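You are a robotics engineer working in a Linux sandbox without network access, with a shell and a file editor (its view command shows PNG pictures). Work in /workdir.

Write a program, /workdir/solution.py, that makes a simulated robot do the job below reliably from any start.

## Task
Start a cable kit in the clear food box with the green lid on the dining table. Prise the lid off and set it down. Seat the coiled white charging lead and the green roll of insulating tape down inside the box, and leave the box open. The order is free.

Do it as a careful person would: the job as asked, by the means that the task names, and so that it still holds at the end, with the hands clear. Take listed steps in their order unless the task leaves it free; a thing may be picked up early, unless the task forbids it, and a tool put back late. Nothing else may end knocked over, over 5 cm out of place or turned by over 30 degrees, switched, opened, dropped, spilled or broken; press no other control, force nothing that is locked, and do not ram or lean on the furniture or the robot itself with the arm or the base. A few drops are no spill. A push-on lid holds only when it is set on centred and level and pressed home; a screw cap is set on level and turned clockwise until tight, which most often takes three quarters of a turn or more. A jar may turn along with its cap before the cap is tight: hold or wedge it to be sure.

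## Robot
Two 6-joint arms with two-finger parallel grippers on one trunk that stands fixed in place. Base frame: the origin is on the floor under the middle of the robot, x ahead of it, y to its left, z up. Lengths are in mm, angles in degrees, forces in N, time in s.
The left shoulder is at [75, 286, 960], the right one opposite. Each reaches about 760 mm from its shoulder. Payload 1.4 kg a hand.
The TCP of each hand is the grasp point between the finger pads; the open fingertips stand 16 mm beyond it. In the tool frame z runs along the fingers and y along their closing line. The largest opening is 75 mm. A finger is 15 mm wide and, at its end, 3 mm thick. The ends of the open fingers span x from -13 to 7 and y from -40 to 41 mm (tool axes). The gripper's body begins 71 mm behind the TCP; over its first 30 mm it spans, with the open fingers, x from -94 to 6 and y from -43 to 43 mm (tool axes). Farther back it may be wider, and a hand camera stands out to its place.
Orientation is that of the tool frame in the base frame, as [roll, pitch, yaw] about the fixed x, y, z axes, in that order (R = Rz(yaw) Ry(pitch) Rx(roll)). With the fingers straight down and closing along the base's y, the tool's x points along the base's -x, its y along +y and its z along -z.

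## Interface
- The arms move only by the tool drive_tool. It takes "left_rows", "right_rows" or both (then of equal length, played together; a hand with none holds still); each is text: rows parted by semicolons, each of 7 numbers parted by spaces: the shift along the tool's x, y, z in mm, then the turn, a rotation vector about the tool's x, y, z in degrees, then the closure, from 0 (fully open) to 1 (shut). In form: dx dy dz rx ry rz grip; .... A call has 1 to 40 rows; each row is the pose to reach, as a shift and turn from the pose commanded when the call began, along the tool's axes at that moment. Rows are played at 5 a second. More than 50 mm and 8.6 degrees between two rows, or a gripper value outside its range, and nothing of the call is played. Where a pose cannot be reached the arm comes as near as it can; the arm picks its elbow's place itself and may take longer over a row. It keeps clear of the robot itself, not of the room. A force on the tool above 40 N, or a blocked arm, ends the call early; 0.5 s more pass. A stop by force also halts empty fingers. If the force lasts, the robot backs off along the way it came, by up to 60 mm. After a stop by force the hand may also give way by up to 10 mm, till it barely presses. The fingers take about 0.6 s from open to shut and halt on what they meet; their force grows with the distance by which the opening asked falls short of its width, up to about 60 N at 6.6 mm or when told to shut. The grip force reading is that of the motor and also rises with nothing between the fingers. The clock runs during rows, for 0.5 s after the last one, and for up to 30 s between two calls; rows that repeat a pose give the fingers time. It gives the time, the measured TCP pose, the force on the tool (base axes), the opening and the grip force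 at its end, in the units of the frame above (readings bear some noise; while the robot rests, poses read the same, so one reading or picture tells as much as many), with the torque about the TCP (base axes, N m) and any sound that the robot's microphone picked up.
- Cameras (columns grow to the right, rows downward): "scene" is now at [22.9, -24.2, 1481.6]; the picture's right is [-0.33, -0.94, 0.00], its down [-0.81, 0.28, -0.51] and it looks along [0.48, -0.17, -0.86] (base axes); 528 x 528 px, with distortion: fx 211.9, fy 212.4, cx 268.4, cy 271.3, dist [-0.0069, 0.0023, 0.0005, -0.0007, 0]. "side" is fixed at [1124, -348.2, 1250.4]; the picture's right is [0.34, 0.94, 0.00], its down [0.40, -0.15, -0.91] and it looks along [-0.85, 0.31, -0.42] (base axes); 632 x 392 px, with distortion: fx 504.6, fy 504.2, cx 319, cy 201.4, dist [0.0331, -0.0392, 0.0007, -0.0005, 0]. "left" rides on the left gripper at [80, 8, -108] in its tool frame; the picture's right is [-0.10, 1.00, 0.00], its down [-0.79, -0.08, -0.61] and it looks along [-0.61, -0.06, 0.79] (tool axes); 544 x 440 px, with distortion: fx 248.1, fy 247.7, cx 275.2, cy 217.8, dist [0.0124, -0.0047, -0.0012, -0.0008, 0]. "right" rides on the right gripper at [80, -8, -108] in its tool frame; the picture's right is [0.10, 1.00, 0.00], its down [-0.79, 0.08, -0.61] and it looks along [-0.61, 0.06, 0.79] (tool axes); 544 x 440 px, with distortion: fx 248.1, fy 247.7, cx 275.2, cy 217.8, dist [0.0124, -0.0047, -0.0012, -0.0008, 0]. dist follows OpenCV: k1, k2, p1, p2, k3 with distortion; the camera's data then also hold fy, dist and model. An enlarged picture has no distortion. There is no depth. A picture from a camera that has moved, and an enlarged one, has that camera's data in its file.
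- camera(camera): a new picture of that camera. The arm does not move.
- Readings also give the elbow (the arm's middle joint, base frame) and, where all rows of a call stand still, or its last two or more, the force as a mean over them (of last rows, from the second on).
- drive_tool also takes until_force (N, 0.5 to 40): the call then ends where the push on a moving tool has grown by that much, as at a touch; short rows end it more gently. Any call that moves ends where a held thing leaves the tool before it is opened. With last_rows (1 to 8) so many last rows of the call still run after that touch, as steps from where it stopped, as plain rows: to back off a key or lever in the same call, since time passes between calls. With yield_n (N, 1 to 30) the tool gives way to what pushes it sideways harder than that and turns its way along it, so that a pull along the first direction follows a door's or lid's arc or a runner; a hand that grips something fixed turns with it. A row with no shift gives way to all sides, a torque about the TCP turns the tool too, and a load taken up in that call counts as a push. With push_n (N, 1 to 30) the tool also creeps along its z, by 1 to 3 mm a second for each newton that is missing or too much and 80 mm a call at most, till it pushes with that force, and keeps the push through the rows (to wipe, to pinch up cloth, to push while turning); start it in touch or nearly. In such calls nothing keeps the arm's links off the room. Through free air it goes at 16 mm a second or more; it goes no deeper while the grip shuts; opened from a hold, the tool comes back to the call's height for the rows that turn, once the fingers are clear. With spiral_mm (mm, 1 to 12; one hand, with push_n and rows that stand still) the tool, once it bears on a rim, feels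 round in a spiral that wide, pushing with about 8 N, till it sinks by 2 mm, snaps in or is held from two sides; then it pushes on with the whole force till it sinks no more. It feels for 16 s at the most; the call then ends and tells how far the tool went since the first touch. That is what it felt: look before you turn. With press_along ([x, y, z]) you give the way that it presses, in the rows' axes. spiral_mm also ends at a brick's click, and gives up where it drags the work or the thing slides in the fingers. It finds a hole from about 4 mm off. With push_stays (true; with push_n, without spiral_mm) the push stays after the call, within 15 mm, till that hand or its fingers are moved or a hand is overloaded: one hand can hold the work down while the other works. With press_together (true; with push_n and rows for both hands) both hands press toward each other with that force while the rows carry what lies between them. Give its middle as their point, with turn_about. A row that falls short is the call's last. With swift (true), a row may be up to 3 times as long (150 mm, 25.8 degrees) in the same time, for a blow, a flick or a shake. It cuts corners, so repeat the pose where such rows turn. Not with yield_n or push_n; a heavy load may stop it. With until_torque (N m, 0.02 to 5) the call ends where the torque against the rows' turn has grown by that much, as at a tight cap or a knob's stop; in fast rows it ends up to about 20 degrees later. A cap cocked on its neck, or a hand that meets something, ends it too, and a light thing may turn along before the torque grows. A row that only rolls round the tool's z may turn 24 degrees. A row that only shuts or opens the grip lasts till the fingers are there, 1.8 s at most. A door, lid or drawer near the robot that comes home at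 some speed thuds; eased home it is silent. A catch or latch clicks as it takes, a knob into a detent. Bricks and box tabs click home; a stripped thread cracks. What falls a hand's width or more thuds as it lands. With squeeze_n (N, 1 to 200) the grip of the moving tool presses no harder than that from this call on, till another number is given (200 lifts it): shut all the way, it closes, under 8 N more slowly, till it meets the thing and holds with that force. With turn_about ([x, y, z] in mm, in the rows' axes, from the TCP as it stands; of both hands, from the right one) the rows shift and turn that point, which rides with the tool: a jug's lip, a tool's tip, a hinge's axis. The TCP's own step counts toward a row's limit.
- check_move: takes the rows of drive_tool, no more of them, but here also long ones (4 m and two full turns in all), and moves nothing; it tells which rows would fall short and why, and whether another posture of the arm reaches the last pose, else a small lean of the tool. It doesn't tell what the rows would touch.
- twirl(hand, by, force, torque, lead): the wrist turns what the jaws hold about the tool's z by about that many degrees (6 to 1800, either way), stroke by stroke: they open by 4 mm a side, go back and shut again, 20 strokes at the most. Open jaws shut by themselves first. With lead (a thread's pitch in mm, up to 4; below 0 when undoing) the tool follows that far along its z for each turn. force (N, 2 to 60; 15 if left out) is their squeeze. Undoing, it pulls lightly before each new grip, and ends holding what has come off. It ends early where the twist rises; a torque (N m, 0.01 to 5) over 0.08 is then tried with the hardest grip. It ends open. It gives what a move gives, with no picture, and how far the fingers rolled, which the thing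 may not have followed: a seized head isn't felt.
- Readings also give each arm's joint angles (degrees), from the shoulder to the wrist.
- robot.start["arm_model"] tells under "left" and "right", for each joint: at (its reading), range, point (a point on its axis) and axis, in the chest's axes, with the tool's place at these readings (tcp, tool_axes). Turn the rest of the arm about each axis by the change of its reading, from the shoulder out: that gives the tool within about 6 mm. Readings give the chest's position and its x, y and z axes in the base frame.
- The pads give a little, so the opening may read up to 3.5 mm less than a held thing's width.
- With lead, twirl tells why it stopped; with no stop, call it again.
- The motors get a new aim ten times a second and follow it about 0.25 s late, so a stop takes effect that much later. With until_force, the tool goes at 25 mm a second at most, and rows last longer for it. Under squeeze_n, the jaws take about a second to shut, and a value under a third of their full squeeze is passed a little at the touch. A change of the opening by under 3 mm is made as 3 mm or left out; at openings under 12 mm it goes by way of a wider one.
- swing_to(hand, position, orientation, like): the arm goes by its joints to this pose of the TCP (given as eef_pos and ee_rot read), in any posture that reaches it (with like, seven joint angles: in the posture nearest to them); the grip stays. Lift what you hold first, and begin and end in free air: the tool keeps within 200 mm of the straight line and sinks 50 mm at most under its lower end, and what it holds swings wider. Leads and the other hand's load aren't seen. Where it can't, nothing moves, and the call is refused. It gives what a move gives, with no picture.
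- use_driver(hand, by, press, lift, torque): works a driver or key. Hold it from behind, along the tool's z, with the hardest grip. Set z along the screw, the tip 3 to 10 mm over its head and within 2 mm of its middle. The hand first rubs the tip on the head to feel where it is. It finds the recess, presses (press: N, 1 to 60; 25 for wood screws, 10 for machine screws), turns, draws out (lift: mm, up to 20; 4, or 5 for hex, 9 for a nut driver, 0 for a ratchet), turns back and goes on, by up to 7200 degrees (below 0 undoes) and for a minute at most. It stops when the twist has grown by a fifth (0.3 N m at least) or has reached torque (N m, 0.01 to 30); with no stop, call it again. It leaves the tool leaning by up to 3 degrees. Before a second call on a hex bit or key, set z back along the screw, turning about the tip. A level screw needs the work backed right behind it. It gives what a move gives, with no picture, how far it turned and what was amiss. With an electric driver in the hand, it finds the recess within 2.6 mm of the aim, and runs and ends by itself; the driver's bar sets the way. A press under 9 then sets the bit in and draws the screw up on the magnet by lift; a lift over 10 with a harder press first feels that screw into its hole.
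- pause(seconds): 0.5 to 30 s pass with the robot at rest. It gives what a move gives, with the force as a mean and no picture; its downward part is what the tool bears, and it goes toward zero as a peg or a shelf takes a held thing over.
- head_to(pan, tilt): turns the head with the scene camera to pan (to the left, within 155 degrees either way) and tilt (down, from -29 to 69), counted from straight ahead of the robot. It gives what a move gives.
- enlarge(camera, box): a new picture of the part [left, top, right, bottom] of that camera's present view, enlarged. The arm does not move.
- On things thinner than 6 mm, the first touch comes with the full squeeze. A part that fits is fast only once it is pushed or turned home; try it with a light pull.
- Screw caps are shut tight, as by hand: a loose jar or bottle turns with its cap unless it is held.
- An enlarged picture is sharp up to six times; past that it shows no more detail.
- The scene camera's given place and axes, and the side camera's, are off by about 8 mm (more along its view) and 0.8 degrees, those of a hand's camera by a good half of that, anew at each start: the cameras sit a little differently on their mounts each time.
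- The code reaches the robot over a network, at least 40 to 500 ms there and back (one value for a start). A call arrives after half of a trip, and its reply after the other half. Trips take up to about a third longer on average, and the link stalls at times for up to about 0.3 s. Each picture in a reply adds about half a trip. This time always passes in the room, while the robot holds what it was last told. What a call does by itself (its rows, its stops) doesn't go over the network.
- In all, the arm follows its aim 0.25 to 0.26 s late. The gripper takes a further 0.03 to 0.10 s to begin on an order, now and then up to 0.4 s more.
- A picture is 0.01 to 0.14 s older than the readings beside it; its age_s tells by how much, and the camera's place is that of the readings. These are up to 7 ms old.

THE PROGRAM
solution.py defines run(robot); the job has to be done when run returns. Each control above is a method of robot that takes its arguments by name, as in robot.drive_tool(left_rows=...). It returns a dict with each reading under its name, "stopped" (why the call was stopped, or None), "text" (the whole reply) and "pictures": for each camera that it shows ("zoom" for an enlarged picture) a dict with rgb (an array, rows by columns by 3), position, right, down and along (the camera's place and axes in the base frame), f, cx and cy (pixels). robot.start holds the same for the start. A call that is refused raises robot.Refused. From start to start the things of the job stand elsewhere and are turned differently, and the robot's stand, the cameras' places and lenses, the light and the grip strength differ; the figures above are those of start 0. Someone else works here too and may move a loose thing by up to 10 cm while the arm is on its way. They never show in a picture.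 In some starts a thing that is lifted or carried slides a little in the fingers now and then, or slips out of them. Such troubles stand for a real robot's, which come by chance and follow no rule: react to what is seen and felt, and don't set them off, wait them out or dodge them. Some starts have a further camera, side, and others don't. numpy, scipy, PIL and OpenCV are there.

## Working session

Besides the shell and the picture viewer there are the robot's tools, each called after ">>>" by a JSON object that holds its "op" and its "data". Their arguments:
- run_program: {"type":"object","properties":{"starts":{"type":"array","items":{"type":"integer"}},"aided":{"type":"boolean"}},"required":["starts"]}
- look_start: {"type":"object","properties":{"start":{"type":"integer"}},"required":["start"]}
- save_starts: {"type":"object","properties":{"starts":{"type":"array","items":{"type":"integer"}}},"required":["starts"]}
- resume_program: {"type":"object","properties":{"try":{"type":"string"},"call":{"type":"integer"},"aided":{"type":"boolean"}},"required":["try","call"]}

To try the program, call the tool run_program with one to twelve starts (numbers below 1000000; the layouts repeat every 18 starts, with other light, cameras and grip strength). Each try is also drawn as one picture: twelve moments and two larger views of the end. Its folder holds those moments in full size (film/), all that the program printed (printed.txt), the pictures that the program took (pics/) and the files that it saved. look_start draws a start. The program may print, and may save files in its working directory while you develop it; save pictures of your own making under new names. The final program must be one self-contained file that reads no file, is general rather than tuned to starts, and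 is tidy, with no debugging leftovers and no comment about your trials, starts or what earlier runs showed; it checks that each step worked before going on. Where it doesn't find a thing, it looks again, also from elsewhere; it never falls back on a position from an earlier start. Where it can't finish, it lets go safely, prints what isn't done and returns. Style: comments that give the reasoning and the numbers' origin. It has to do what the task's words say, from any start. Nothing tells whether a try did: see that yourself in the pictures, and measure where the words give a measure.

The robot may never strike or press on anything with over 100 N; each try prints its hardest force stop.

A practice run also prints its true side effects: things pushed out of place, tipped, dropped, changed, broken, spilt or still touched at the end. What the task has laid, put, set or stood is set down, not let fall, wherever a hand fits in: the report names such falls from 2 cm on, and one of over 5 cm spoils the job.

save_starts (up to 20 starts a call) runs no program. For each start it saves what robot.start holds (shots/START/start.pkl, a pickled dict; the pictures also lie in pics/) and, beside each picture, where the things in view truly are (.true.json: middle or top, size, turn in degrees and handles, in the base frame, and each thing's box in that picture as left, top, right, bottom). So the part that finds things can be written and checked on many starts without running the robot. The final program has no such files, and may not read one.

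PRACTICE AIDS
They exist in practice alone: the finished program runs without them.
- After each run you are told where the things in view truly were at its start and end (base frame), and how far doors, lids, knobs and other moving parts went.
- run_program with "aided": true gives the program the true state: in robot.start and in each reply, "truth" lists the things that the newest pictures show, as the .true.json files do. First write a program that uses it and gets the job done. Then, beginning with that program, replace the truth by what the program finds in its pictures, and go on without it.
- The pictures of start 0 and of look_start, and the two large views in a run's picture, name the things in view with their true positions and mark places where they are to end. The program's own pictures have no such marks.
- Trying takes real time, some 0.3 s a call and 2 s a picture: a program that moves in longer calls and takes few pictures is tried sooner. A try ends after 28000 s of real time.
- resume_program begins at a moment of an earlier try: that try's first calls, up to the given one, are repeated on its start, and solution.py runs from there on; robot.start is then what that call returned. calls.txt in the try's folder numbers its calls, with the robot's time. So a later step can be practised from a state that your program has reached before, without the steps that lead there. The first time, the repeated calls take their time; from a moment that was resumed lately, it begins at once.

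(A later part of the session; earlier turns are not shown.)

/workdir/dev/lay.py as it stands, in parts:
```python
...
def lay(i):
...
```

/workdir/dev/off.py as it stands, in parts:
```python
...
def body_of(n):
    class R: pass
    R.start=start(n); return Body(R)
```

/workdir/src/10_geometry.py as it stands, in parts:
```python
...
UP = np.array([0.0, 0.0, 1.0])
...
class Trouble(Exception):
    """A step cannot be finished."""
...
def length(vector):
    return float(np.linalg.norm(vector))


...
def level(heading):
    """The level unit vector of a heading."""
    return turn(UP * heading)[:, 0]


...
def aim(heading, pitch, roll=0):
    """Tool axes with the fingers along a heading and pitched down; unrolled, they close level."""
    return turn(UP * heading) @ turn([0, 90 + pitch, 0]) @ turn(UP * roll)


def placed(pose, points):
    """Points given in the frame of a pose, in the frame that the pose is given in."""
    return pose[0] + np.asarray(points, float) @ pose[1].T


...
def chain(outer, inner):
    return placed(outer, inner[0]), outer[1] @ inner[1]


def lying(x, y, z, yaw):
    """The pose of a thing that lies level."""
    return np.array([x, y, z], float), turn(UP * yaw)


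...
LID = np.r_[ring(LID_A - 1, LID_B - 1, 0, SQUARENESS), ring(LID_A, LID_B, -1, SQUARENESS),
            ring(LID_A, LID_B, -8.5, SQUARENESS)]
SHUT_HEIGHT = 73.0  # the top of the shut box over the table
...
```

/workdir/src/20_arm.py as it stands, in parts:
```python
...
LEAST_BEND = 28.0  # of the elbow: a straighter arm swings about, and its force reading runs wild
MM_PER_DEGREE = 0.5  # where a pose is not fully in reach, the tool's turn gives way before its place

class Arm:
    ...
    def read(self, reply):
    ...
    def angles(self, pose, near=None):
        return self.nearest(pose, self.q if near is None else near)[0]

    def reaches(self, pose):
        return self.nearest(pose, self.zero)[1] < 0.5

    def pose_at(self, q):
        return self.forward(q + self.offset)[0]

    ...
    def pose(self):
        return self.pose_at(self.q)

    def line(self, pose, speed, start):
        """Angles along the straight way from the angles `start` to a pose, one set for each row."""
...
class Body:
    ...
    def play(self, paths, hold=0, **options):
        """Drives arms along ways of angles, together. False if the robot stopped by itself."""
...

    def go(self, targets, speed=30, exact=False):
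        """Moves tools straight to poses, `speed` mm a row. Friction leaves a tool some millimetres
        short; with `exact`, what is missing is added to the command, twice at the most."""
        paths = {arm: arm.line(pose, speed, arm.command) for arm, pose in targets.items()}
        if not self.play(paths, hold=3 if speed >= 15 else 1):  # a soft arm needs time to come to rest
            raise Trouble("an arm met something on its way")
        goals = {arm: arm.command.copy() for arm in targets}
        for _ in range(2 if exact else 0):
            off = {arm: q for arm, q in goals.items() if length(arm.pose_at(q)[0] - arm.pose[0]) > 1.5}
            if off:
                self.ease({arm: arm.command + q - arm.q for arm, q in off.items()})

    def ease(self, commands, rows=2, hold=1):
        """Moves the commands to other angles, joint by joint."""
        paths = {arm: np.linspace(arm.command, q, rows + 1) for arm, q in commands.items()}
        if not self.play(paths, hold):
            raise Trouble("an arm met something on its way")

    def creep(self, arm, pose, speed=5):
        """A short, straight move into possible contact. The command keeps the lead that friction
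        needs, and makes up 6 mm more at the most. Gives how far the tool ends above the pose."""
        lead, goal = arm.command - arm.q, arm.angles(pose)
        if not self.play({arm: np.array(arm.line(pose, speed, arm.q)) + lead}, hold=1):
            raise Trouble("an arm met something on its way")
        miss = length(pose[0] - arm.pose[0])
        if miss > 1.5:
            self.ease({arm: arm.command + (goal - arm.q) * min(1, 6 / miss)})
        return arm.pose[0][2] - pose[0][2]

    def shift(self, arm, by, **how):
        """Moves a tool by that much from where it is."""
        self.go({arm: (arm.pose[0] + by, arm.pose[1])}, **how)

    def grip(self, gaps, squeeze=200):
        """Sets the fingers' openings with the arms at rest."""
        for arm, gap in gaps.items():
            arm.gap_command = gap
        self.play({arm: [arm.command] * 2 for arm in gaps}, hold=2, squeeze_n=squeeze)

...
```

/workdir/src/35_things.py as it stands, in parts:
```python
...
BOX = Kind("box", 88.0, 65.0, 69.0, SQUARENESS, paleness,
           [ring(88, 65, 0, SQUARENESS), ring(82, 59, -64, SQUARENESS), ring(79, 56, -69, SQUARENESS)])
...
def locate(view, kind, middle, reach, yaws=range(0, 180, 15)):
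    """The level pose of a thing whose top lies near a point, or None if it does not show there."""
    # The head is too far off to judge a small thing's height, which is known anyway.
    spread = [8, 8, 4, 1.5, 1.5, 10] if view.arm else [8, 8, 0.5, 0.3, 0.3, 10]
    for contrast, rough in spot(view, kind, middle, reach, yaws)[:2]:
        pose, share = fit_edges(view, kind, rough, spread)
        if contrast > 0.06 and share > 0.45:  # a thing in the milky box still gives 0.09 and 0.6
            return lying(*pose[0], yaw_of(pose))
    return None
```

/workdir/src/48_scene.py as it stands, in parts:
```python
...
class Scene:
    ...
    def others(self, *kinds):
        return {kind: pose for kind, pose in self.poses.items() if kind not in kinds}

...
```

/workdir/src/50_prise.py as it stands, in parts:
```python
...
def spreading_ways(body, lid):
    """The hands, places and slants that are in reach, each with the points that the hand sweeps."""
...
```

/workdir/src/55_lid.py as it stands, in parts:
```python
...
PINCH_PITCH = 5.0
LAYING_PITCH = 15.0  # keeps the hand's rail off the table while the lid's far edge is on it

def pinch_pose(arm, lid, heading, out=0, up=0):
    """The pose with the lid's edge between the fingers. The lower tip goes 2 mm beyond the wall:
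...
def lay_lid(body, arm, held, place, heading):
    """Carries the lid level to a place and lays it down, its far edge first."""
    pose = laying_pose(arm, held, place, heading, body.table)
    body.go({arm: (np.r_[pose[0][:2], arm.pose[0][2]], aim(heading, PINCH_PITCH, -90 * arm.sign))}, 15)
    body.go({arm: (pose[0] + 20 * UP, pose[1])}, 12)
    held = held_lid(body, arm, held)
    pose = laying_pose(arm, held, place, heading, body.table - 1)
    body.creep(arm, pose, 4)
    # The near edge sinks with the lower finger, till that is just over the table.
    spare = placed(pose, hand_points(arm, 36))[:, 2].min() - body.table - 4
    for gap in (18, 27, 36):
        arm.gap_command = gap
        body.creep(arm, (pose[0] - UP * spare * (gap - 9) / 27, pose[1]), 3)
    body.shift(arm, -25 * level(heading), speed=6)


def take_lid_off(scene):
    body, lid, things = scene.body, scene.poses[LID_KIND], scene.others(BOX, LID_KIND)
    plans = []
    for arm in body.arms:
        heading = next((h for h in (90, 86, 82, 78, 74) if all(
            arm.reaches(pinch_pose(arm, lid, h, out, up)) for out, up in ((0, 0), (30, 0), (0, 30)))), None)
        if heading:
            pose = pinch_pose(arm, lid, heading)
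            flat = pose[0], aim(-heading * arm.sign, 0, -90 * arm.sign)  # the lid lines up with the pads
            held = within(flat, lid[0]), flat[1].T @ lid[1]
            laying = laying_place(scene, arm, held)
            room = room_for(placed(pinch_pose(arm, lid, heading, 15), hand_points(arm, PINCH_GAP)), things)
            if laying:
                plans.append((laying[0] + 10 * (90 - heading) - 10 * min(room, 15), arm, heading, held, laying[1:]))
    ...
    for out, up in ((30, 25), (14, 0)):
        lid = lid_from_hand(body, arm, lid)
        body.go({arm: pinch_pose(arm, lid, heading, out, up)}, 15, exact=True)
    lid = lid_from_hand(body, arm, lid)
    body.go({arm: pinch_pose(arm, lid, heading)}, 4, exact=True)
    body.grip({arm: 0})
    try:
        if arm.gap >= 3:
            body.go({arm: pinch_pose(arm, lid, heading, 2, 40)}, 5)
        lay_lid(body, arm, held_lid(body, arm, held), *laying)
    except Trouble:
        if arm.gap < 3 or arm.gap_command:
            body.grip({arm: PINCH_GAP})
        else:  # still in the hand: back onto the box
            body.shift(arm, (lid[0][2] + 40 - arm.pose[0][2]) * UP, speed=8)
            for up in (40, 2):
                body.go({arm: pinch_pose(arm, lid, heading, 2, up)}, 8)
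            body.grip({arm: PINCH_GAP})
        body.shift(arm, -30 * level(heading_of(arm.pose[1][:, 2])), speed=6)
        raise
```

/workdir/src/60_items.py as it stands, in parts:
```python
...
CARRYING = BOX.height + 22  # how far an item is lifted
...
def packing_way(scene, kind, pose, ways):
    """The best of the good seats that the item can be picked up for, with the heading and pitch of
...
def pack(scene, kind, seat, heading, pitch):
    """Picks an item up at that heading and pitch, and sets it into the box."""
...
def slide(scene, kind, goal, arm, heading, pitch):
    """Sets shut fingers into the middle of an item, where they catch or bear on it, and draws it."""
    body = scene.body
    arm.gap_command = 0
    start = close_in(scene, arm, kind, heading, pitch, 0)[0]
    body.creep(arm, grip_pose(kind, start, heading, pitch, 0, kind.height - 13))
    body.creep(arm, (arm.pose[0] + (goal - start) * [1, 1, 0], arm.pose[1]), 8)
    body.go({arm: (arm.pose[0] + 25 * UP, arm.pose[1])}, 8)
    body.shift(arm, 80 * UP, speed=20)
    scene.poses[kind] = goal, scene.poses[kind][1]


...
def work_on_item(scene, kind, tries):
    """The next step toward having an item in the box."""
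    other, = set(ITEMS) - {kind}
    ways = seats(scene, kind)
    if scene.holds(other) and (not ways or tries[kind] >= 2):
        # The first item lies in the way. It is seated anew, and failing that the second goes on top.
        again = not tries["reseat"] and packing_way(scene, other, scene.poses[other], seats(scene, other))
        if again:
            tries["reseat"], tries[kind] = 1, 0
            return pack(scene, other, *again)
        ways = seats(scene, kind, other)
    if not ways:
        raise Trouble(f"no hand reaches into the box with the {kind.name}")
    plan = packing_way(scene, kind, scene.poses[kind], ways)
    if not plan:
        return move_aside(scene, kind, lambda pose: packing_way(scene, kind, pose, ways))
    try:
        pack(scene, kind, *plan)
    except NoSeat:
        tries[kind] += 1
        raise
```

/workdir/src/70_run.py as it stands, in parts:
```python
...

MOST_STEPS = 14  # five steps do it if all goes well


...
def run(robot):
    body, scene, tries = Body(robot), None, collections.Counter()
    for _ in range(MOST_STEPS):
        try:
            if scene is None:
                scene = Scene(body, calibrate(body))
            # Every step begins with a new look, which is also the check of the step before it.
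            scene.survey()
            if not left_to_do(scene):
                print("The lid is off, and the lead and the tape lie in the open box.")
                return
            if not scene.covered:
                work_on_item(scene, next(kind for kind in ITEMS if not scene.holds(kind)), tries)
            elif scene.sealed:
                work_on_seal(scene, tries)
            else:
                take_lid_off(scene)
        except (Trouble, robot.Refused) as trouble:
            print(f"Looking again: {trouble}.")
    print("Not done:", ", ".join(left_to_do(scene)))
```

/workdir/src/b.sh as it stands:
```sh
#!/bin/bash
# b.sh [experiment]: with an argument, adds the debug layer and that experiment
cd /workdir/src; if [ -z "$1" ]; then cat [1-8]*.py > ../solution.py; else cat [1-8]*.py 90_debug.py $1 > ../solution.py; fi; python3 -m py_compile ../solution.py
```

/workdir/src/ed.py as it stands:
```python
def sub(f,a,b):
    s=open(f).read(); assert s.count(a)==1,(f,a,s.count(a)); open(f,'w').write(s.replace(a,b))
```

```bash
cd /workdir/src; python3 - <<'E'
exec(open('ed.py').read())
sub('20_arm.py','''        """A short, straight move into possible contact. The command keeps the lead that friction
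        needs, and makes up 6 mm more at the most. Gives how far the tool ends above the pose."""
        lead, goal = arm.command - arm.q, arm.angles(pose)
        if not self.play({arm: np.array(arm.line(pose, speed, arm.q)) + lead}, hold=1):
            raise Trouble("an arm met something on its way")
        miss = length(pose[0] - arm.pose[0])
        if miss > 1.5:
            self.ease({arm: arm.command + (goal - arm.q) * min(1, 6 / miss)})
        return arm.pose[0][2] - pose[0][2]
''','''        """A short, straight move into possible contact. Gives how far the tool ends above the pose.
        What is missing is added in steps, till the command leads by more than friction explains."""
        lead, goal = np.clip(arm.command - arm.q, -0.7, 0.7), arm.angles(pose)
        self.drive({arm: [arm.command, *(arm.line(pose, speed, arm.q)[1:] + lead)]}, hold=1)
        for step in range(5):
            miss = arm.pose_at(goal)[0] - arm.pose[0]
            near = length(miss) < 2 or (step > 0 and miss[2] > -4 and length(miss[:2]) < 3)
            if near or length(arm.pose_at(arm.command)[0] - arm.pose[0]) > 2 * STICKING:
                break
            self.ease({arm: arm.command + (goal - arm.q) * min(0.8, 8 / length(miss))})
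        return arm.pose[0][2] - pose[0][2]
''')
sub('20_arm.py','''MM_PER_DEGREE = 0.5''','''STICKING = 12.0  # friction holds a stretched arm up to this far off its command; that is under 2 N
MM_PER_DEGREE = 0.5''')
sub('20_arm.py','''    def go(self, targets''','''    def drive(self, paths, hold):
        if not self.play(paths, hold):
            raise Trouble("an arm met something on its way")

    def go(self, targets''')
sub('20_arm.py','''        if not self.play(paths, hold=3 if speed >= 15 else 1):  # a soft arm needs time to come to rest
            raise Trouble("an arm met something on its way")
''','''        self.drive(paths, hold=3 if speed >= 15 else 1)  # a soft arm needs time to come to rest
''')
sub('20_arm.py','''    def ease(self, commands, rows=2, hold=1):
        """Moves the commands to other angles, joint by joint."""
        paths = {arm: np.linspace(arm.command, q, rows + 1) for arm, q in commands.items()}
        if not self.play(paths, hold):
            raise Trouble("an arm met something on its way")
''','''    def ease(self, commands, rows=2):
        """Moves the commands to other angles, joint by joint."""
        self.drive({arm: np.linspace(arm.command, q, rows + 1) for arm, q in commands.items()}, hold=1)
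''')
sub('20_arm.py','''        """Moves a tool by that much from where it is."""
        self.go({arm: (arm.pose[0] + by, arm.pose[1])}, **how)
''','''        """Moves a tool's command by that much, so that it keeps its lead."""
        p, R = arm.pose_at(arm.command)
        self.go({arm: (p + by, R)}, **how)
''')
sub('35_things.py','''        if contrast > 0.06 and share > 0.45:  # a thing in the milky box still gives 0.09 and 0.6
''','''        # In the milky box a thing still gives 0.09 and 0.6; glare halves the contrast, but not the share.
        if share > 0.45 and contrast > (0.03 if share > 0.7 else 0.06):
''')
sub('55_lid.py','''LAYING_PITCH = 15.0''','''LID_LIFT = 55.0  # the far edge hangs about 15 mm low, and has to pass the rim even if the arm sags
LAYING_PITCH = 15.0''')
sub('55_lid.py','''    body.go({arm: (np.r_[pose[0][:2], arm.pose[0][2]], aim(heading, PINCH_PITCH, -90 * arm.sign))}, 15)
''','''    axes = aim(heading, PINCH_PITCH, -90 * arm.sign)
    height = body.table + BOX.height + 3 * STICKING - placed(chain((np.zeros(3), axes), held), LID)[:, 2].min()
    if arm.pose[0][2] < height - STICKING:
        body.shift(arm, (height - arm.pose[0][2]) * UP, speed=8)
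    body.go({arm: (np.r_[pose[0][:2], height], axes)}, 15)
''')
sub('55_lid.py','((0, 0), (30, 0), (0, 30)))','((0, 0), (30, 0), (0, LID_LIFT)))')
sub('55_lid.py','pinch_pose(arm, lid, heading, 2, 40)}, 5)','pinch_pose(arm, lid, heading, 2, LID_LIFT)}, 6)')
sub('55_lid.py','''            body.shift(arm, (lid[0][2] + 40 - arm.pose[0][2]) * UP, speed=8)
            for up in (40, 2):''','''            body.shift(arm, (lid[0][2] + LID_LIFT - arm.pose[0][2]) * UP, speed=8)
            for up in (LID_LIFT, 2):''')
sub('60_items.py','''    body.creep(arm, (arm.pose[0] + (goal - start) * [1, 1, 0], arm.pose[1]), 8)
    body.go({arm: (arm.pose[0] + 25 * UP, arm.pose[1])}, 8)
    body.shift(arm, 80 * UP, speed=20)
''','''    body.shift(arm, (goal - start) * [1, 1, 0], speed=8)
    body.creep(arm, (arm.pose[0] + 30 * UP, arm.pose[1]), 8)
    body.shift(arm, 80 * UP, speed=20)
''')
E
grep -n "shift(" [1-8]*.py; cat ../dev/r14.py
```

```text
20_arm.py:206:    def shift(self, arm, by, **how):
55_lid.py:63:        body.shift(arm, (height - arm.pose[0][2]) * UP, speed=8)
55_lid.py:74:    body.shift(arm, -25 * level(heading), speed=6)
55_lid.py:110:            body.shift(arm, (lid[0][2] + LID_LIFT - arm.pose[0][2]) * UP, speed=8)
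55_lid.py:114:        body.shift(arm, -30 * level(heading_of(arm.pose[1][:, 2])), speed=6)
60_items.py:144:    body.shift(arm, (body.table + CARRYING + 35 - arm.pose[0][2]) * UP, speed=15)
60_items.py:188:            body.shift(arm, (grip[0][2] + CARRYING - arm.pose[0][2]) * UP, speed=12)
60_items.py:215:    body.shift(arm, (goal - start) * [1, 1, 0], speed=8)
60_items.py:217:    body.shift(arm, 80 * UP, speed=20)
exec(open('/workdir/dev/off.py').read())
import time
from lay import lay
for n in map(int,sys.argv[1:]):
    b=body_of(n); L=lay(n); c=L['food box']['centre']
    s=Scene(b,lying(c[0],c[1],833,0)); s.covered=False; s.whole=View(b,start(n)['pictures']['scene'],None); s.bare=lambda p:p[:,0].min()>s.nearest
    s.poses={BOX:lying(c[0],c[1],829,3),COIL:lying(*L['coiled charging lead']['centre'][:2],782,L['coiled charging lead']['yaw']+84),TAPE:lying(*L['insulating tape']['centre'][:2],779,0)}
    def slide(scene,kind,goal,arm,h,p): print('   slide',kind.name,(goal-scene.poses[kind][0])[:2],arm.side,h,p); scene.poses[kind]=goal,scene.poses[kind][1]
    def pack(scene,kind,way,h,p):
        B=scene.poses[BOX]; g=COIL.room(scene.poses[COIL],way.place+TAPE.shape) if kind is TAPE else 0
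        print('   pack',kind.name,'%.1f'%way[0],way[1].side,within(B,way.entry)[:2],within(B,way.place)[:2],way[4:],'pick',round(h),p,'gap %.0f'%g); scene.poses[kind]=lying(*way.place,way.heading)
    tries=collections.Counter(); print(n,c)
    for i in range(6):
        k=next((k for k in ITEMS if not s.holds(k)),None)
        if not k: break
        t=time.time()
        try: work_on_item(s,k,tries)
        except Trouble as e: print('  ',e); break
        if time.time()-t>4: print('   %.0fs'%(time.time()-t))
```

```bash
cd /workdir/src; python3 - <<'E'
exec(open('ed.py').read())
sub('20_arm.py','''    def shift(self, arm, by, **how):
        """Moves a tool's command by that much, so that it keeps its lead."""
        p, R = arm.pose_at(arm.command)
        self.go({arm: (p + by, R)}, **how)
''','''    def shift(self, arm, by):
        """Creeps by that much from where a tool is."""
        self.creep(arm, (arm.pose[0] + by, arm.pose[1]), 7)

    def rise(self, arm, height, speed=15):
        """Takes a tool straight up, till it is that high over the table."""
        self.go({arm: (np.r_[arm.pose[0][:2], self.table + height], arm.pose[1])}, speed)
''')
sub('55_lid.py','''    height = body.table + BOX.height + 3 * STICKING - placed(chain((np.zeros(3), axes), held), LID)[:, 2].min()
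    if arm.pose[0][2] < height - STICKING:
        body.shift(arm, (height - arm.pose[0][2]) * UP, speed=8)
    body.go({arm: (np.r_[pose[0][:2], height], axes)}, 15)
''','''    height = BOX.height + 3 * STICKING - placed(chain((np.zeros(3), axes), held), LID)[:, 2].min()
    if arm.pose[0][2] < body.table + height - STICKING:
        body.rise(arm, height, 8)
    body.go({arm: (np.r_[pose[0][:2], body.table + height], axes)}, 15)
''')
sub('55_lid.py','-25 * level(heading), speed=6)','-25 * level(heading))')
sub('55_lid.py','body.shift(arm, (lid[0][2] + LID_LIFT - arm.pose[0][2]) * UP, speed=8)','body.rise(arm, SHUT_HEIGHT + LID_LIFT, 8)')
sub('55_lid.py','[:, 2])), speed=6)','[:, 2])))')
sub('60_items.py','''    body.creep(arm, (arm.pose[0] + 30 * UP, arm.pose[1]), 8)
    body.shift(arm, (body.table + CARRYING + 35 - arm.pose[0][2]) * UP, speed=15)
''','''    body.shift(arm, 30 * UP)
    body.rise(arm, CARRYING + 35)
''')
sub('60_items.py','body.shift(arm, (grip[0][2] + CARRYING - arm.pose[0][2]) * UP, speed=12)','body.rise(arm, CARRYING + kind.height)')
sub('60_items.py','''    body.shift(arm, (goal - start) * [1, 1, 0], speed=8)
    body.creep(arm, (arm.pose[0] + 30 * UP, arm.pose[1]), 8)
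    body.shift(arm, 80 * UP, speed=20)
''','''    bearing, axes = arm.pose_at(arm.command)  # the command's lead keeps the fingers down
    body.go({arm: (bearing + (goal - start) * [1, 1, 0], axes)}, 8)
    body.shift(arm, 30 * UP)
    body.rise(arm, CARRYING + 35)
''')
# vary the way after repeated failures; stop on a trouble that keeps coming back
sub('60_items.py','''    plan = packing_way(scene, kind, scene.poses[kind], ways)
''','''    # A way that has failed more than once gives place to others.
    ways = sorted((seat._replace(worth=seat.worth - 4 * max(tries[kind, seat.arm, seat.heading] - 1, 0))
                   for seat in ways), key=lambda seat: -seat.worth)
    plan = packing_way(scene, kind, scene.poses[kind], ways)
''')
sub('60_items.py','''    try:
        pack(scene, kind, *plan)
''','''    tries[kind, plan[0].arm, plan[0].heading] += 1
    try:
        pack(scene, kind, *plan)
''')
sub('70_run.py','''MOST_STEPS = 14  # five steps do it if all goes well
''','''MOST_STEPS = 24  # five steps do it if all goes well
MOST_REPEATS = 6  # of one and the same trouble
''')
sub('70_run.py','''            print(f"Looking again: {trouble}.")
''','''            print(f"Trouble: {trouble}.")
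            tries[str(trouble)] += 1
            if tries[str(trouble)] == MOST_REPEATS:
                break
''')
E
cat > ../dev/l4.py <<'E'
exec(open('/workdir/dev/off.py').read())
from lay import lay
for n in range(18):
    b=body_of(n); c=lay(n)['food box']['centre']; o=[]
    for yaw in (-4,4):
      lid=lying(c[0],c[1],833,yaw)
      for arm in b.arms:
        o.append([next((h for h in (90, 86, 82, 78, 74) if all(arm.reaches(pinch_pose(arm, lid, h, out, up)) for out, up in ((0, 0), (30, 0), (0, U)))), None) for U in (30,55)])
    print(n,c,o,[(a.side,s) for a,s in spreading_ways(b,lying(c[0],c[1],833,0))])
E
./b.sh; cd ../dev; cat off.py; python3 l4.py; python3 r14.py 0 1 2 3 4 5 6 7 8 9 10 11 12 13 14 15 16 17
```

```text
import glob,pickle,sys,json
for f in sorted(glob.glob('/workdir/src/[1-8]*.py')): exec(compile(open(f).read(),f,'exec'))
np.set_printoptions(precision=1,suppress=True,linewidth=170)
def start(n): return pickle.load(open(f'/workdir/shots/{n}/start.pkl','rb'))
def body_of(n):
    class R: pass
    R.start=start(n); return Body(R)
0 [530.0, -50.0, 795.0] [[90, 90], [90, 90], [90, 90], [82, 82]] [('left', (51, 19)), ('right', (51, 19)), ('right', (56, 25))]
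1 [530.0, 0.0, 795.0] [[90, 90], [90, 90], [90, 90], [90, 90]] [('left', (51, 19)), ('left', (56, 25)), ('right', (51, 19)), ('right', (56, 25))]
2 [480.0, -50.0, 795.0] [[90, 90], [90, 90], [90, 90], [86, 86]] [('left', (51, 19)), ('right', (51, 19)), ('right', (56, 25))]
3 [530.0, -50.0, 795.0] [[90, 90], [90, 90], [90, 90], [82, 82]] [('left', (51, 19)), ('right', (51, 19)), ('right', (56, 25))]
4 [530.0, 50.0, 795.0] [[82, 82], [90, 90], [90, 90], [90, 90]] [('left', (51, 19)), ('left', (56, 25)), ('right', (51, 19))]
5 [530.0, 50.0, 795.0] [[82, 82], [90, 90], [90, 90], [90, 90]] [('left', (51, 19)), ('left', (56, 25)), ('right', (51, 19))]
6 [530.0, 50.0, 795.0] [[82, 82], [90, 90], [90, 90], [90, 90]] [('left', (51, 19)), ('left', (56, 25)), ('right', (51, 19))]
7 [480.0, 50.0, 795.0] [[86, 86], [90, 90], [90, 90], [90, 90]] [('left', (51, 19)), ('left', (56, 25)), ('right', (51, 19))]
8 [480.0, -50.0, 795.0] [[90, 90], [90, 90], [90, 90], [86, 86]] [('left', (51, 19)), ('right', (51, 19)), ('right', (56, 25))]
9 [480.0, 50.0, 795.0] [[86, 86], [90, 90], [90, 90], [90, 90]] [('left', (51, 19)), ('left', (56, 25)), ('right', (51, 19))]
10 [530.0, 0.0, 795.0] [[90, 90], [90, 90], [90, 90], [90, 90]] [('left', (51, 19)), ('left', (56, 25)), ('right', (51, 19)), ('right', (56, 25))]
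11 [480.0, 0.0, 795.0] [[90, 90], [90, 90], [90, 90], [90, 90]] [('left', (51, 19)), ('left', (56, 25)), ('right', (51, 19)), ('right', (56, 25))]
12 [530.0, -50.0, 795.0] [[90, 90], [90, 90], [90, 90], [82, 82]] [('left', (51, 19)), ('right', (51, 19)), ('right', (56, 25))]
13 [530.0, -50.0, 795.0] [[90, 90], [90, 90], [90, 90], [82, 82]] [('left', (51, 19)), ('right', (51, 19)), ('right', (56, 25))]
14 [480.0, 50.0, 795.0] [[86, 86], [90, 90], [90, 90], [90, 90]] [('left', (51, 19)), ('left', (56, 25)), ('right', (51, 19))]
15 [580.0, -50.0, 795.0] [[86, 86], [90, 90], [90, 90], [82, 82]] [('left', (51, 19)), ('right', (51, 19)), ('right', (56, 25))]
16 [580.0, -50.0, 795.0] [[86, 86], [90, 90], [90, 90], [82, 82]] [('left', (51, 19)), ('right', (51, 19)), ('right', (56, 25))]
17 [530.0, 0.0, 795.0] [[90, 90], [90, 90], [90, 90], [90, 90]] [('left', (51, 19)), ('left', (56, 25)), ('right', (51, 19)), ('right', (56, 25))]
0 [530.0, -50.0, 795.0]
   pack lead 34.8 right [22. -0.] [30. -8.] (60, 68, 0.0) pick -60 68 gap 0
   pack tape 34.9 left [-40.  16.] [-48.  24.] (0, 68, 22.0) pick -15 68 gap 19
1 [530.0, 0.0, 795.0]
   pack lead 33.3 right [16.  0.] [36.  0.] (75, 60, 0.0) pick -44 60 gap 0
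   pack tape 35.4 left [-40. -16.] [-48. -24.] (-30, 68, -22.0) pick -30 68 gap 18
2 [480.0, -50.0, 795.0]
   pack lead 34.9 right [22.  0.] [30. -8.] (60, 68, 0.0) pick 39 68 gap 0
   pack tape 34.8 left [-40.  16.] [-48.  24.] (0, 68, 22.0) pick 0 68 gap 19
3 [530.0, -50.0, 795.0]
   pack lead 34.8 right [22. -0.] [30. -8.] (60, 68, 0.0) pick -2 68 gap 0
   pack tape 34.9 left [-40.  16.] [-48.  24.] (0, 68, 22.0) pick -60 68 gap 19
4 [530.0, 50.0, 795.0]
   pack lead 29.6 right [20.  8.] [36.  8.] (75, 52, 0.0) pick 44 52 gap 0
   pack tape 35.5 left [-40. -18.] [-48. -18.] (-30, 68, -22.0) pick -30 68 gap 19
5 [530.0, 50.0, 795.0]
   pack lead 29.6 right [20.  8.] [36.  8.] (75, 52, 0.0) pick 105 52 gap 0
   pack tape 35.5 left [-40. -18.] [-48. -18.] (-30, 68, -22.0) pick -30 68 gap 19
6 [530.0, 50.0, 795.0]
   pack lead 29.6 right [20.  8.] [36.  8.] (75, 52, 0.0) pick 84 52 gap 0
   pack tape 35.5 left [-40. -18.] [-48. -18.] (-30, 68, -22.0) pick -30 68 gap 19
7 [480.0, 50.0, 795.0]
   pack lead 35.0 right [22.  0.] [30. -8.] (60, 68, 0.0) pick -9 68 gap 0
   pack tape 35.0 left [-40.  16.] [-48.  24.] (0, 68, 22.0) pick 0 68 gap 19
8 [480.0, -50.0, 795.0]
   pack lead 34.9 right [22.  0.] [30. -8.] (60, 68, 0.0) pick -49 68 gap 0
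   pack tape 34.8 left [-40.  16.] [-48.  24.] (0, 68, 22.0) pick -15 68 gap 19
9 [480.0, 50.0, 795.0]
   pack lead 35.0 right [22.  0.] [30. -8.] (60, 68, 0.0) pick -12 68 gap 0
   pack tape 35.0 left [-40.  16.] [-48.  24.] (0, 68, 22.0) pick 0 68 gap 19
10 [530.0, 0.0, 795.0]
   pack lead 33.3 right [16.  0.] [36.  0.] (75, 60, 0.0) pick -46 60 gap 0
   pack tape 35.4 right [-40.  16.] [-48.  24.] (30, 68, 22.0) pick 15 68 gap 22
11 [480.0, 0.0, 795.0]
   pack lead 35.0 right [22.  0.] [30. -8.] (60, 68, 0.0) pick -4 68 gap 0
   pack tape 34.9 left [-40.  16.] [-48.  24.] (0, 68, 22.0) pick 0 68 gap 19
12 [530.0, -50.0, 795.0]
   pack lead 34.8 right [22. -0.] [30. -8.] (60, 68, 0.0) pick 32 68 gap 0
   pack tape 33.6 left [-34.  16.] [-46.  24.] (15, 60, 22.0) pick -15 60 gap 17
13 [530.0, -50.0, 795.0]
   pack lead 33.5 right [20.  2.] [32. 10.] (90, 60, 0.0) pick 70 60 gap 0
   pack tape 35.3 left [-40.  -8.] [-48.  -8.] (-30, 68, -22.0) pick -30 68 gap 16
14 [480.0, 50.0, 795.0]
   pack lead 35.0 right [22.  0.] [30. -8.] (60, 68, 0.0) pick -44 68 gap 0
   pack tape 35.0 left [-40.  16.] [-48.  24.] (0, 68, 22.0) pick -15 68 gap 19
15 [580.0, -50.0, 795.0]
   pack lead 28.1 right [20. -2.] [32.  6.] (0, 60, 0.0) pick -14 60 gap 0
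   pack tape 26.1 left [-34. -16.] [-46. -24.] (-15, 60, -22.0) pick -15 60 gap 8
16 [580.0, -50.0, 795.0]
   pack lead 28.1 right [20. -2.] [32.  6.] (0, 60, 0.0) pick 66 60 gap 0
   pack tape 26.1 left [-34. -16.] [-46. -24.] (-15, 60, -22.0) pick -15 52 gap 8
17 [530.0, 0.0, 795.0]
   pack lead 32.5 right [14.  2.] [30. 10.] (90, 52, 0.0) pick 33 44 gap 0
   pack tape 35.1 left [-40. -16.] [-48. -24.] (-15, 68, -22.0) pick -15 68 gap 18
```

```bash
cd /workdir/src; ./b.sh x20.py
```

```text
(no output)
```

>>> {"op": "run_program", "data": {"starts": [17,37,38,39,40,42], "aided": true}}

```text
start 17: the program ran to its end; ended at 506 s after 295 calls; force stops 0; side effects: food box was pushed out of place; picture: runs/061_start17/film.png
truly, at the start (base frame, mm): food box middle [530.0, 0.0, 795.0], turned 0.0 degrees; coiled charging lead middle [699.0, -151.0, 771.0], turned 129.0 degrees; food box top [530.0, 0.0, 764.0], turned 0.0 degrees; insulating tape middle [523.0, 185.0, 769.0], turned -114.0 degrees; lid middle [530.0, 0.0, 828.0], turned 0.0 degrees
truly, at the end (base frame, mm): food box middle [642.0, -470.0, 795.0], turned -46.0 degrees; coiled charging lead middle [699.0, -151.0, 771.0], turned 129.0 degrees; food box top [642.0, -470.0, 764.0], turned -46.0 degrees; insulating tape middle [523.0, 185.0, 769.0], turned -114.0 degrees; lid middle [642.0, -470.0, 829.0], turned -46.0 degrees
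truly, parts that move: salt mill top turns from 0 (shut) to 360 (open) degrees: 0 at the start, 0 to 0 on the way, 0 at the end; pepper mill top turns from 0 (shut) to 360 (open) degrees: 0 at the start, 0 to 0 on the way, 0 at the end; wallet flap turns from 0 (shut) to 175 (open) degrees: -0 at the start, -0 to -0 on the way, -0 at the end
 where it was seen.
[87] SEEN lid [533   7 837] 4 box [533   7 833] 4 lead [ 703 -140  786] 39 tape [524 193 783] 0
>> [87] take_lid_off 
Trouble: the lid is not where it was seen.
[98] SEEN lid [533   7 837] 4 box [533   7 833] 4 lead [ 703 -141  786] 39 tape [524 193 783] 0
>> [98] take_lid_off 
[120] r [ 501.2 -245.3  816.8] F[-2  0  9] g37  snap box [560, -191, 795] y-48 t0 | lid [561, -191, 829] y-49 t0
<< [122] take_lid_off  
[128] SEEN lid [ 551 -196  837] -53 box [ 551 -196  833] -53 lead [ 702 -141  786] 42 tape [524 193 783] 0
>> [128] take_lid_off 
<< [152] take_lid_off  
[158] SEEN lid [572  -9 837] -44 box [572  -9 833] -44 lead [ 703 -140  786] 39 tape [524 193 783] 0
>> [158] take_lid_off 
<< [181] take_lid_off  
[187] SEEN lid [ 532 -200  837] -24 box [ 532 -200  833] -24 lead [ 702 -141  786] 43 tape [524 193 783] 0
>> [187] take_lid_off 
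[202] r [ 499.2 -273.   876.6] F[0 0 1] g0 stopped in row 12 (right hand): the held thing left the tool; the commanded pose is now the measured one  box [523, -215, 817] y-23 t27 | lid [529, -200, 848] y-23 t27
Trouble: an arm met something on its way.
[210] SEEN lid [ 533 -186  837] -23 box [ 533 -186  833] -23 lead [ 703 -140  786] 39 tape [524 193 783] 0
>> [210] take_lid_off 
<< [234] take_lid_off  
[240] SEEN lid [ 508 -352  837] -37 box [ 508 -352  833] -37 lead [ 703 -140  786] 39 tape [524 193 783] 0
>> [240] take_lid_off 
<< [264] take_lid_off  
[270] SEEN lid [ 647 -458  837] -46 box [ 647 -458  833] -46 lead [ 703 -140  786] 39 tape [524 193 783] 0
>> [270] take_lid_off 
Trouble: there is no room for the lid.
[275] SEEN lid [ 647 -458  837] -46 box [ 647 -458  833] -46 lead [ 703 -140  786] 39 tape [524 193 783] 0
>> [275] take_lid_off 
Trouble: there is no room for the lid.
[280] SEEN lid [ 647 -458  837] -46 box [ 647 -458  833] -46 lead [ 703 -140  786] 39 tape [524 193 783] 0
>> [280] take_lid_off 
Trouble: there is no room for the lid.
[285] SEEN lid [ 647 -458  837] -46 box [ 647 -458  833] -46 lead [ 703 -140  786] 39 tape [524 193 783] 0
>> [285] take_lid_off 
Trouble: there is no room for the lid.
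[290] SEEN lid [ 647 -458  837] -46 box [ 647 -458  833] -46 lead [ 703 -140  786] 39 tape [524 193 783] 0
>> [290] take_lid_off 
Trouble: there is no room for the lid.
[295] SEEN lid [ 647 -458  837] -46 box [ 647 -458  833] -46 lead [ 703 -140  786] 39 tape [524 193 783] 0
>> [295] take_lid_off 
Trouble: there is no room for the lid.
Not done: take the lid off, seat the lead, seat the tape

start 37: the program ran to its end; ended at 254 s after 177 calls; force stops 0; side effects: none; picture: runs/061_start37/film.png
truly, at the start (base frame, mm): food box middle [530.0, 0.0, 795.0], turned 0.0 degrees; coiled charging lead middle [589.0, -289.0, 771.0], turned 52.0 degrees; insulating tape middle [563.0, 191.0, 769.0], turned -39.0 degrees; lid middle [530.0, 0.0, 828.0], turned 0.0 degrees
truly, at the end (base frame, mm): food box middle [523.0, -6.0, 795.0], turned 1.0 degrees; coiled charging lead middle [552.0, -14.0, 775.0], turned 167.0 degrees; food box top [523.0, -6.0, 764.0], turned 1.0 degrees; insulating tape middle [478.0, -6.0, 773.0], turned -38.0 degrees
truly, parts that move: salt mill top turns from 0 (shut) to 360 (open) degrees: 0 at the start, 0 to 0 on the way, 0 at the end; pepper mill top turns from 0 (shut) to 360 (open) degrees: 0 at the start, 0 to 0 on the way, 0 at the end; wallet flap turns from 0 (shut) to 175 (open) degrees: -0 at the start, -0 to -0 on the way, -0 at the end
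box [530, 0, 795] y0 t0 | lid [530, 0, 828] y0 t0 | coil [589, -289, 771] y52 t0 | tape [563, 191, 769] y-39 t0
adjust 13 [534.6  -3.1 838.6] -0.5 worst 2.21 [-0.2 -0.2  0.  -0.7 -0.4 -0.1] [-1.2  0.2 -0.   1.  -1.5 -1.2] [ 0.4 -3.6  6.8  0.6  0.7  0.4] [-5.6  3.2  3.3] [-1.9  3.5 -2.4] 0.9s
[34] SEEN lid [535  -3 839] -0 box [535  -3 835] -0 lead [ 593 -292  787] -52 tape [569 188 785] -0
>> [34] prise  ([535.  -3. 839.] ) left (51 19)
[56] l [481.1  69.4 822.4] F[-5 15  2] g24 ; r [516.8 -80.6 822.6] F[  3 -13   4] g66  pop box [534, 0, 797] y4 t2 | lid [534, -1, 832] y3 t4
<< [59] prise 1 
[65] SEEN lid [536  -4 839] 3 box [536  -4 835] 3 lead [ 593 -292  787] -52 tape [569 188 785] -0
>> [65] take_lid_off 
<< [92] take_lid_off  
[99] SEEN lid [716 114 775] 33 box [530  -9 835] 3 lead [ 593 -292  787] -52 tape [569 188 785] -0
>> [99] pack  lead (35 right [552.  -8. 792.] [561. -15. 792.] 60 68 0) -52 68
<< [132] pack  
[139] SEEN lid [716 114 775] 33 box [533 -12 835] 2 lead [566 -19 792] 80 tape [569 188 785] -0
>> [139] pack  tape (35 left [494. -22. 789.] [485. -10. 789.] -30 68 -22) -30 68
<< [170] pack  
[177] SEEN lid [716 114 775] 33 box [526  -9 835] 1 lead [558 -16 792] 77 tape [483  -8 789] -0
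The lid is off, and the lead and the tape lie in the open box.

start 38: the program ran to its end; ended at 250 s after 175 calls; force stops 0; side effects: none; picture: runs/061_start38/film.png
truly, at the start (base frame, mm): food box middle [480.0, -50.0, 795.0], turned 0.0 degrees; coiled charging lead middle [594.0, -291.0, 771.0], turned 135.0 degrees; food box top [480.0, -50.0, 764.0], turned 0.0 degrees; insulating tape middle [568.0, 164.0, 769.0], turned 135.0 degrees; lid middle [480.0, -50.0, 828.0], turned 0.0 degrees
truly, at the end (base frame, mm): food box middle [485.0, -57.0, 795.0], turned 1.0 degrees; coiled charging lead middle [507.0, -64.0, 775.0], turned 147.0 degrees; food box top [485.0, -57.0, 764.0], turned 1.0 degrees; insulating tape middle [439.0, -34.0, 773.0], turned 139.0 degrees; lid middle [504.0, 281.0, 765.0], turned 30.0 degrees
truly, parts that move: salt mill top turns from 0 (shut) to 360 (open) degrees: 0 at the start, 0 to 0 on the way, 0 at the end; pepper mill top turns from 0 (shut) to 360 (open) degrees: 0 at the start, 0 to 0 on the way, 0 at the end; wallet flap turns from 0 (shut) to 175 (open) degrees: -0 at the start, -0 to -0 on the way, -0 at the end
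box [480, -50, 795] y0 t0 | lid [480, -50, 828] y0 t0 | coil [594, -291, 771] y135 t0 | tape [568, 164, 769] y135 t0
adjust 13 [468.4 -56.3 837.2] -0.9 worst 1.97 [ 0.1  0.3  0.2  3.2 -1.1 -0.8] [-1.2  0.3  0.4  4.5 -0.  -1.5] [  1.6  11.  -11.6  -0.4   0.4   0.2] [-2.1 -1.7 10.4] [-0.4  3.5 -0.2] 1.3s
[34] SEEN lid [469 -56 837] -1 box [469 -56 833] -1 lead [ 582 -301  786] 44 tape [558 156 783] -0
>> [34] prise  ([469. -56. 837.] ) left (51 19)
[58] l [407.6  12.2 816.1] F[-3 18  1] g10 ; r [ 447.5 -134.5  820.8] F[  3 -15   2] g66  pop box [482, -54, 795] y4 t0 | lid [482, -53, 830] y3 t1
<< [61] prise 1 
[67] SEEN lid [470 -58 837] 2 box [470 -58 833] 2 lead [ 582 -301  786] 44 tape [558 156 783] 0
>> [67] take_lid_off 
<< [90] take_lid_off  
[97] SEEN lid [494 273 773] 29 box [468 -61 833] 2 lead [ 582 -301  786] 44 tape [559 156 783] 0
>> [97] pack  lead (35 right [490. -61. 790.] [498. -68. 790.] 60 68 0) 44 68
<< [130] pack  
[137] SEEN lid [494 273 773] 29 box [476 -64 833] 1 lead [500 -73 790] 65 tape [559 156 783] 0
>> [137] pack  tape (33 left [436. -49. 787.] [428. -41. 787.] 0 68 22) -15 68
<< [168] pack  
[175] SEEN lid [494 273 773] 29 box [472 -62 833] 1 lead [497 -70 790] 56 tape [426 -39 787] 0
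The lid is off, and the lead and the tape lie in the open box.

start 39: the program ran to its end; ended at 247 s after 174 calls; force stops 0; side effects: none; picture: runs/061_start39/film.png
truly, at the start (base frame, mm): food box middle [530.0, -50.0, 795.0], turned 0.0 degrees; coiled charging lead middle [471.0, -281.0, 771.0], turned -86.0 degrees; insulating tape middle [579.0, 76.0, 769.0], turned 140.0 degrees; lid middle [530.0, -50.0, 828.0], turned 0.0 degrees
truly, at the end (base frame, mm): food box middle [533.0, -55.0, 795.0], turned 1.0 degrees; coiled charging lead middle [559.0, -60.0, 775.0], turned -32.0 degrees; food box top [533.0, -55.0, 764.0], turned 1.0 degrees; insulating tape middle [486.0, -33.0, 773.0], turned 147.0 degrees
truly, parts that move: salt mill top turns from 0 (shut) to 360 (open) degrees: 0 at the start, 0 to 0 on the way, 0 at the end; pepper mill top turns from 0 (shut) to 360 (open) degrees: 0 at the start, 0 to 0 on the way, 0 at the end; wallet flap turns from 0 (shut) to 175 (open) degrees: -0 at the start, -0 to -0 on the way, -0 at the end
box [530, -50, 795] y0 t0 | lid [530, -50, 828] y0 t0 | coil [471, -281, 771] y-86 t0 | tape [579, 76, 769] y140 t0
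adjust 13 [526.  -49.5 835.6] -0.4 worst 1.81 [-0.5  0.3  0.4  2.  -0.4 -0.2] [ 0.   0.1  0.6  1.2  0.4 -1.7] [ 3.6 -1.7 -5.7  0.4  0.6  0.5] [-9.2 -2.4 10.3] [-1.9  0.   2.9] 0.8s
[34] SEEN lid [526 -49 836] -0 box [526 -49 832] -0 lead [ 467 -279  785] 4 tape [577  76 782] -0
>> [34] prise  ([526. -49. 836.] ) left (51 19)
[56] l [468.8  19.  823.1] F[-3 14 -1] g24 ; r [ 504.9 -131.3  818.8] F[  0 -13   2] g66  pop box [533, -53, 796] y4 t1 | lid [533, -53, 833] y3 t3
<< [59] prise 1 
[65] SEEN lid [526 -50 836] 2 box [526 -50 832] 2 lead [ 467 -279  785] 4 tape [577  76 782] -0
>> [65] take_lid_off 
<< [91] take_lid_off  
[98] SEEN lid [732  41 772] 46 box [523 -54 832] 2 lead [ 467 -279  785] 5 tape [577  76 782] -0
>> [98] pack  lead (35 right [545. -54. 789.] [554. -61. 789.] 60 68 0) 5 68
<< [127] pack  
[134] SEEN lid [732  41 772] 46 box [530 -55 832] 1 lead [559 -61 789] 68 tape [577  76 782] -0
>> [134] pack  tape (35 left [490. -40. 786.] [482. -32. 786.] 0 68 22) -15 68
<< [167] pack  
   fit 174 tape 0.50 [-7.9  6.2  0. ]
   fit 174 tape 0.50 [-6.9  5.4  0. ]
[174] SEEN lid [732  41 772] 46 box [528 -54 832] 1 lead [557 -61 789] 70 tape [478 -27 786] 1
The lid is off, and the lead and the tape lie in the open box.

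start 40: the program ran to its end; ended at 244 s after 174 calls; force stops 0; side effects: none; picture: runs/061_start40/film.png
truly, at the start (base frame, mm): food box middle [530.0, 50.0, 795.0], turned 0.0 degrees; coiled charging lead middle [647.0, -231.0, 771.0], turned -40.0 degrees; insulating tape middle [500.0, 252.0, 769.0], turned -52.0 degrees; lid middle [530.0, 50.0, 828.0], turned 0.0 degrees
truly, at the end (base frame, mm): food box middle [537.0, 39.0, 795.0], turned 1.0 degrees; coiled charging lead middle [562.0, 48.0, 775.0], turned -15.0 degrees; food box top [537.0, 39.0, 764.0], turned 1.0 degrees; insulating tape middle [491.0, 17.0, 773.0], turned -51.0 degrees
truly, parts that move: salt mill top turns from 0 (shut) to 360 (open) degrees: 0 at the start, 0 to 0 on the way, 0 at the end; pepper mill top turns from 0 (shut) to 360 (open) degrees: 0 at the start, 0 to 0 on the way, 0 at the end; wallet flap turns from 0 (shut) to 175 (open) degrees: -0 at the start, -0 to -0 on the way, -0 at the end
box [530, 50, 795] y0 t0 | lid [530, 50, 828] y0 t0 | coil [647, -231, 771] y-40 t0 | tape [500, 252, 769] y-52 t0
adjust 13 [533.4  46.3 836. ] -0.5 worst 1.72 [ 1.1 -0.2  0.3 -1.   2.6 -0.6] [ 0.  -0.   0.6  0.3  2.  -0.4] [-0.5 -0.1  6.7  0.3  0.   0. ] [-6.4 -0.5  0.6] [-9.3 -2.7  5.3] 0.8s
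[34] SEEN lid [533  46 836] -1 box [533  46 832] -1 lead [ 649 -236  785] 50 tape [506 249 782] 0
>> [34] prise  ([533.  46. 836.] ) right (51 19)
[53] l [512.9 129.8 818.3] F[ 2 10 -1] g66 ; r [476.8 -25.4 823.7] F[ -3 -11   0] g24  pop box [532, 54, 795] y-3 t0 | lid [531, 53, 833] y-3 t3
<< [56] prise 1 
[62] SEEN lid [533  49 836] -3 box [533  49 832] -3 lead [ 649 -235  785] 50 tape [506 249 782] 0
>> [62] take_lid_off 
<< [88] take_lid_off  
[95] SEEN lid [679 203 772] 23 box [532  42 832] -2 lead [ 649 -235  785] 47 tape [506 249 782] 0
>> [95] pack  lead (31 right [548.  47. 789.] [568.  50. 789.] 75 52 0) 47 52
<< [131] pack  
[138] SEEN lid [679 203 772] 23 box [542  37 832] 1 lead [570  48 789] 70 tape [506 249 782] 0
>> [138] pack  tape (32 left [502.  20. 786.] [494.  12. 786.] -15 68 -22) -15 68
<< [167] pack  
[174] SEEN lid [679 203 772] 23 box [540  36 832] 1 lead [568  47 789] 70 tape [494  14 786] 1
The lid is off, and the lead and the tape lie in the open box.

start 42: the program ran to its end; ended at 311 s after 187 calls; force stops 0; side effects: none; picture: runs/061_start42/film.png
truly, at the start (base frame, mm): food box middle [530.0, 50.0, 795.0], turned 0.0 degrees; coiled charging lead middle [534.0, -101.0, 771.0], turned 180.0 degrees; insulating tape middle [482.0, 187.0, 769.0], turned -99.0 degrees; lid middle [530.0, 50.0, 828.0], turned 0.0 degrees
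truly, at the end (base frame, mm): food box middle [527.0, 49.0, 795.0], turned -5.0 degrees; coiled charging lead middle [550.0, 50.0, 775.0], turned -143.0 degrees; food box top [527.0, 49.0, 764.0], turned -5.0 degrees; insulating tape middle [478.0, 39.0, 773.0], turned -86.0 degrees
truly, parts that move: salt mill top turns from 0 (shut) to 360 (open) degrees: 0 at the start, 0 to 0 on the way, 0 at the end; pepper mill top turns from 0 (shut) to 360 (open) degrees: 0 at the start, 0 to 0 on the way, 0 at the end; wallet flap turns from 0 (shut) to 175 (open) degrees: -0 at the start, -0 to -0 on the way, -0 at the end
box [530, 50, 795] y0 t0 | lid [530, 50, 828] y0 t0 | coil [534, -101, 771] y180 t0 | tape [482, 187, 769] y-99 t0
adjust 13 [525.9  56.7 836.1] 0.3 worst 1.61 [-1.2  0.2  0.1  2.9  0.4  1.6] [-0.9  1.1 -0.6  2.2 -2.9 -0.3] [ -8.8   6.2 -16.3   0.3  -0.7  -0.1] [ 5.6  1.7 -3.3] [-1.1  4.7 -2.1] 1.9s
[34] SEEN lid [526  57 836] 0 box [526  57 832] 0 lead [532 -94 785] 86 tape [476 193 782] 0
>> [34] prise  ([526.  57. 836.] ) right (51 19)
[58] l [505.9 134.4 820.7] F[ 3 16  2] g66 ; r [466.8 -12.9 818. ] F[ -2 -19   0] g10  pop box [530, 53, 796] y-4 t1 | lid [530, 52, 831] y-4 t1
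<< [61] prise 1 
[67] SEEN lid [525  58 836] -3 box [525  58 832] -3 lead [532 -94 785] 86 tape [476 194 782] 0
>> [67] take_lid_off 
<< [94] take_lid_off  
[101] SEEN lid [716 129 772] 26 box [519  55 832] -4 lead [533 -94 785] 86 tape [476 194 782] 0
>> [101] pack  lead (31 right [537.  60. 789.] [554.  63. 789.] 75 52 0) 86 52
Trouble: the lead is not where it was seen.
[112] SEEN lid [716 129 772] 26 box [519  55 832] -4 lead [451 -91 785] 86 tape [476 194 782] 0
>> [112] pack  lead (35 left [541.  52. 789.] [549.  59. 789.] -60 68 0) -94 68
<< [146] pack  
[153] SEEN lid [716 128 772] 26 box [525  58 832] -3 lead [551  60 789] -55 tape [476 194 782] 0
>> [153] pack  tape (32 left [484.  44. 786.] [476.  37. 786.] -15 68 -22) -15 68
<< [180] pack  
[187] SEEN lid [716 129 772] 26 box [521  57 832] -4 lead [546  58 789] -55 tape [474  45 786] 0
The lid is off, and the lead and the tape lie in the open box.
```

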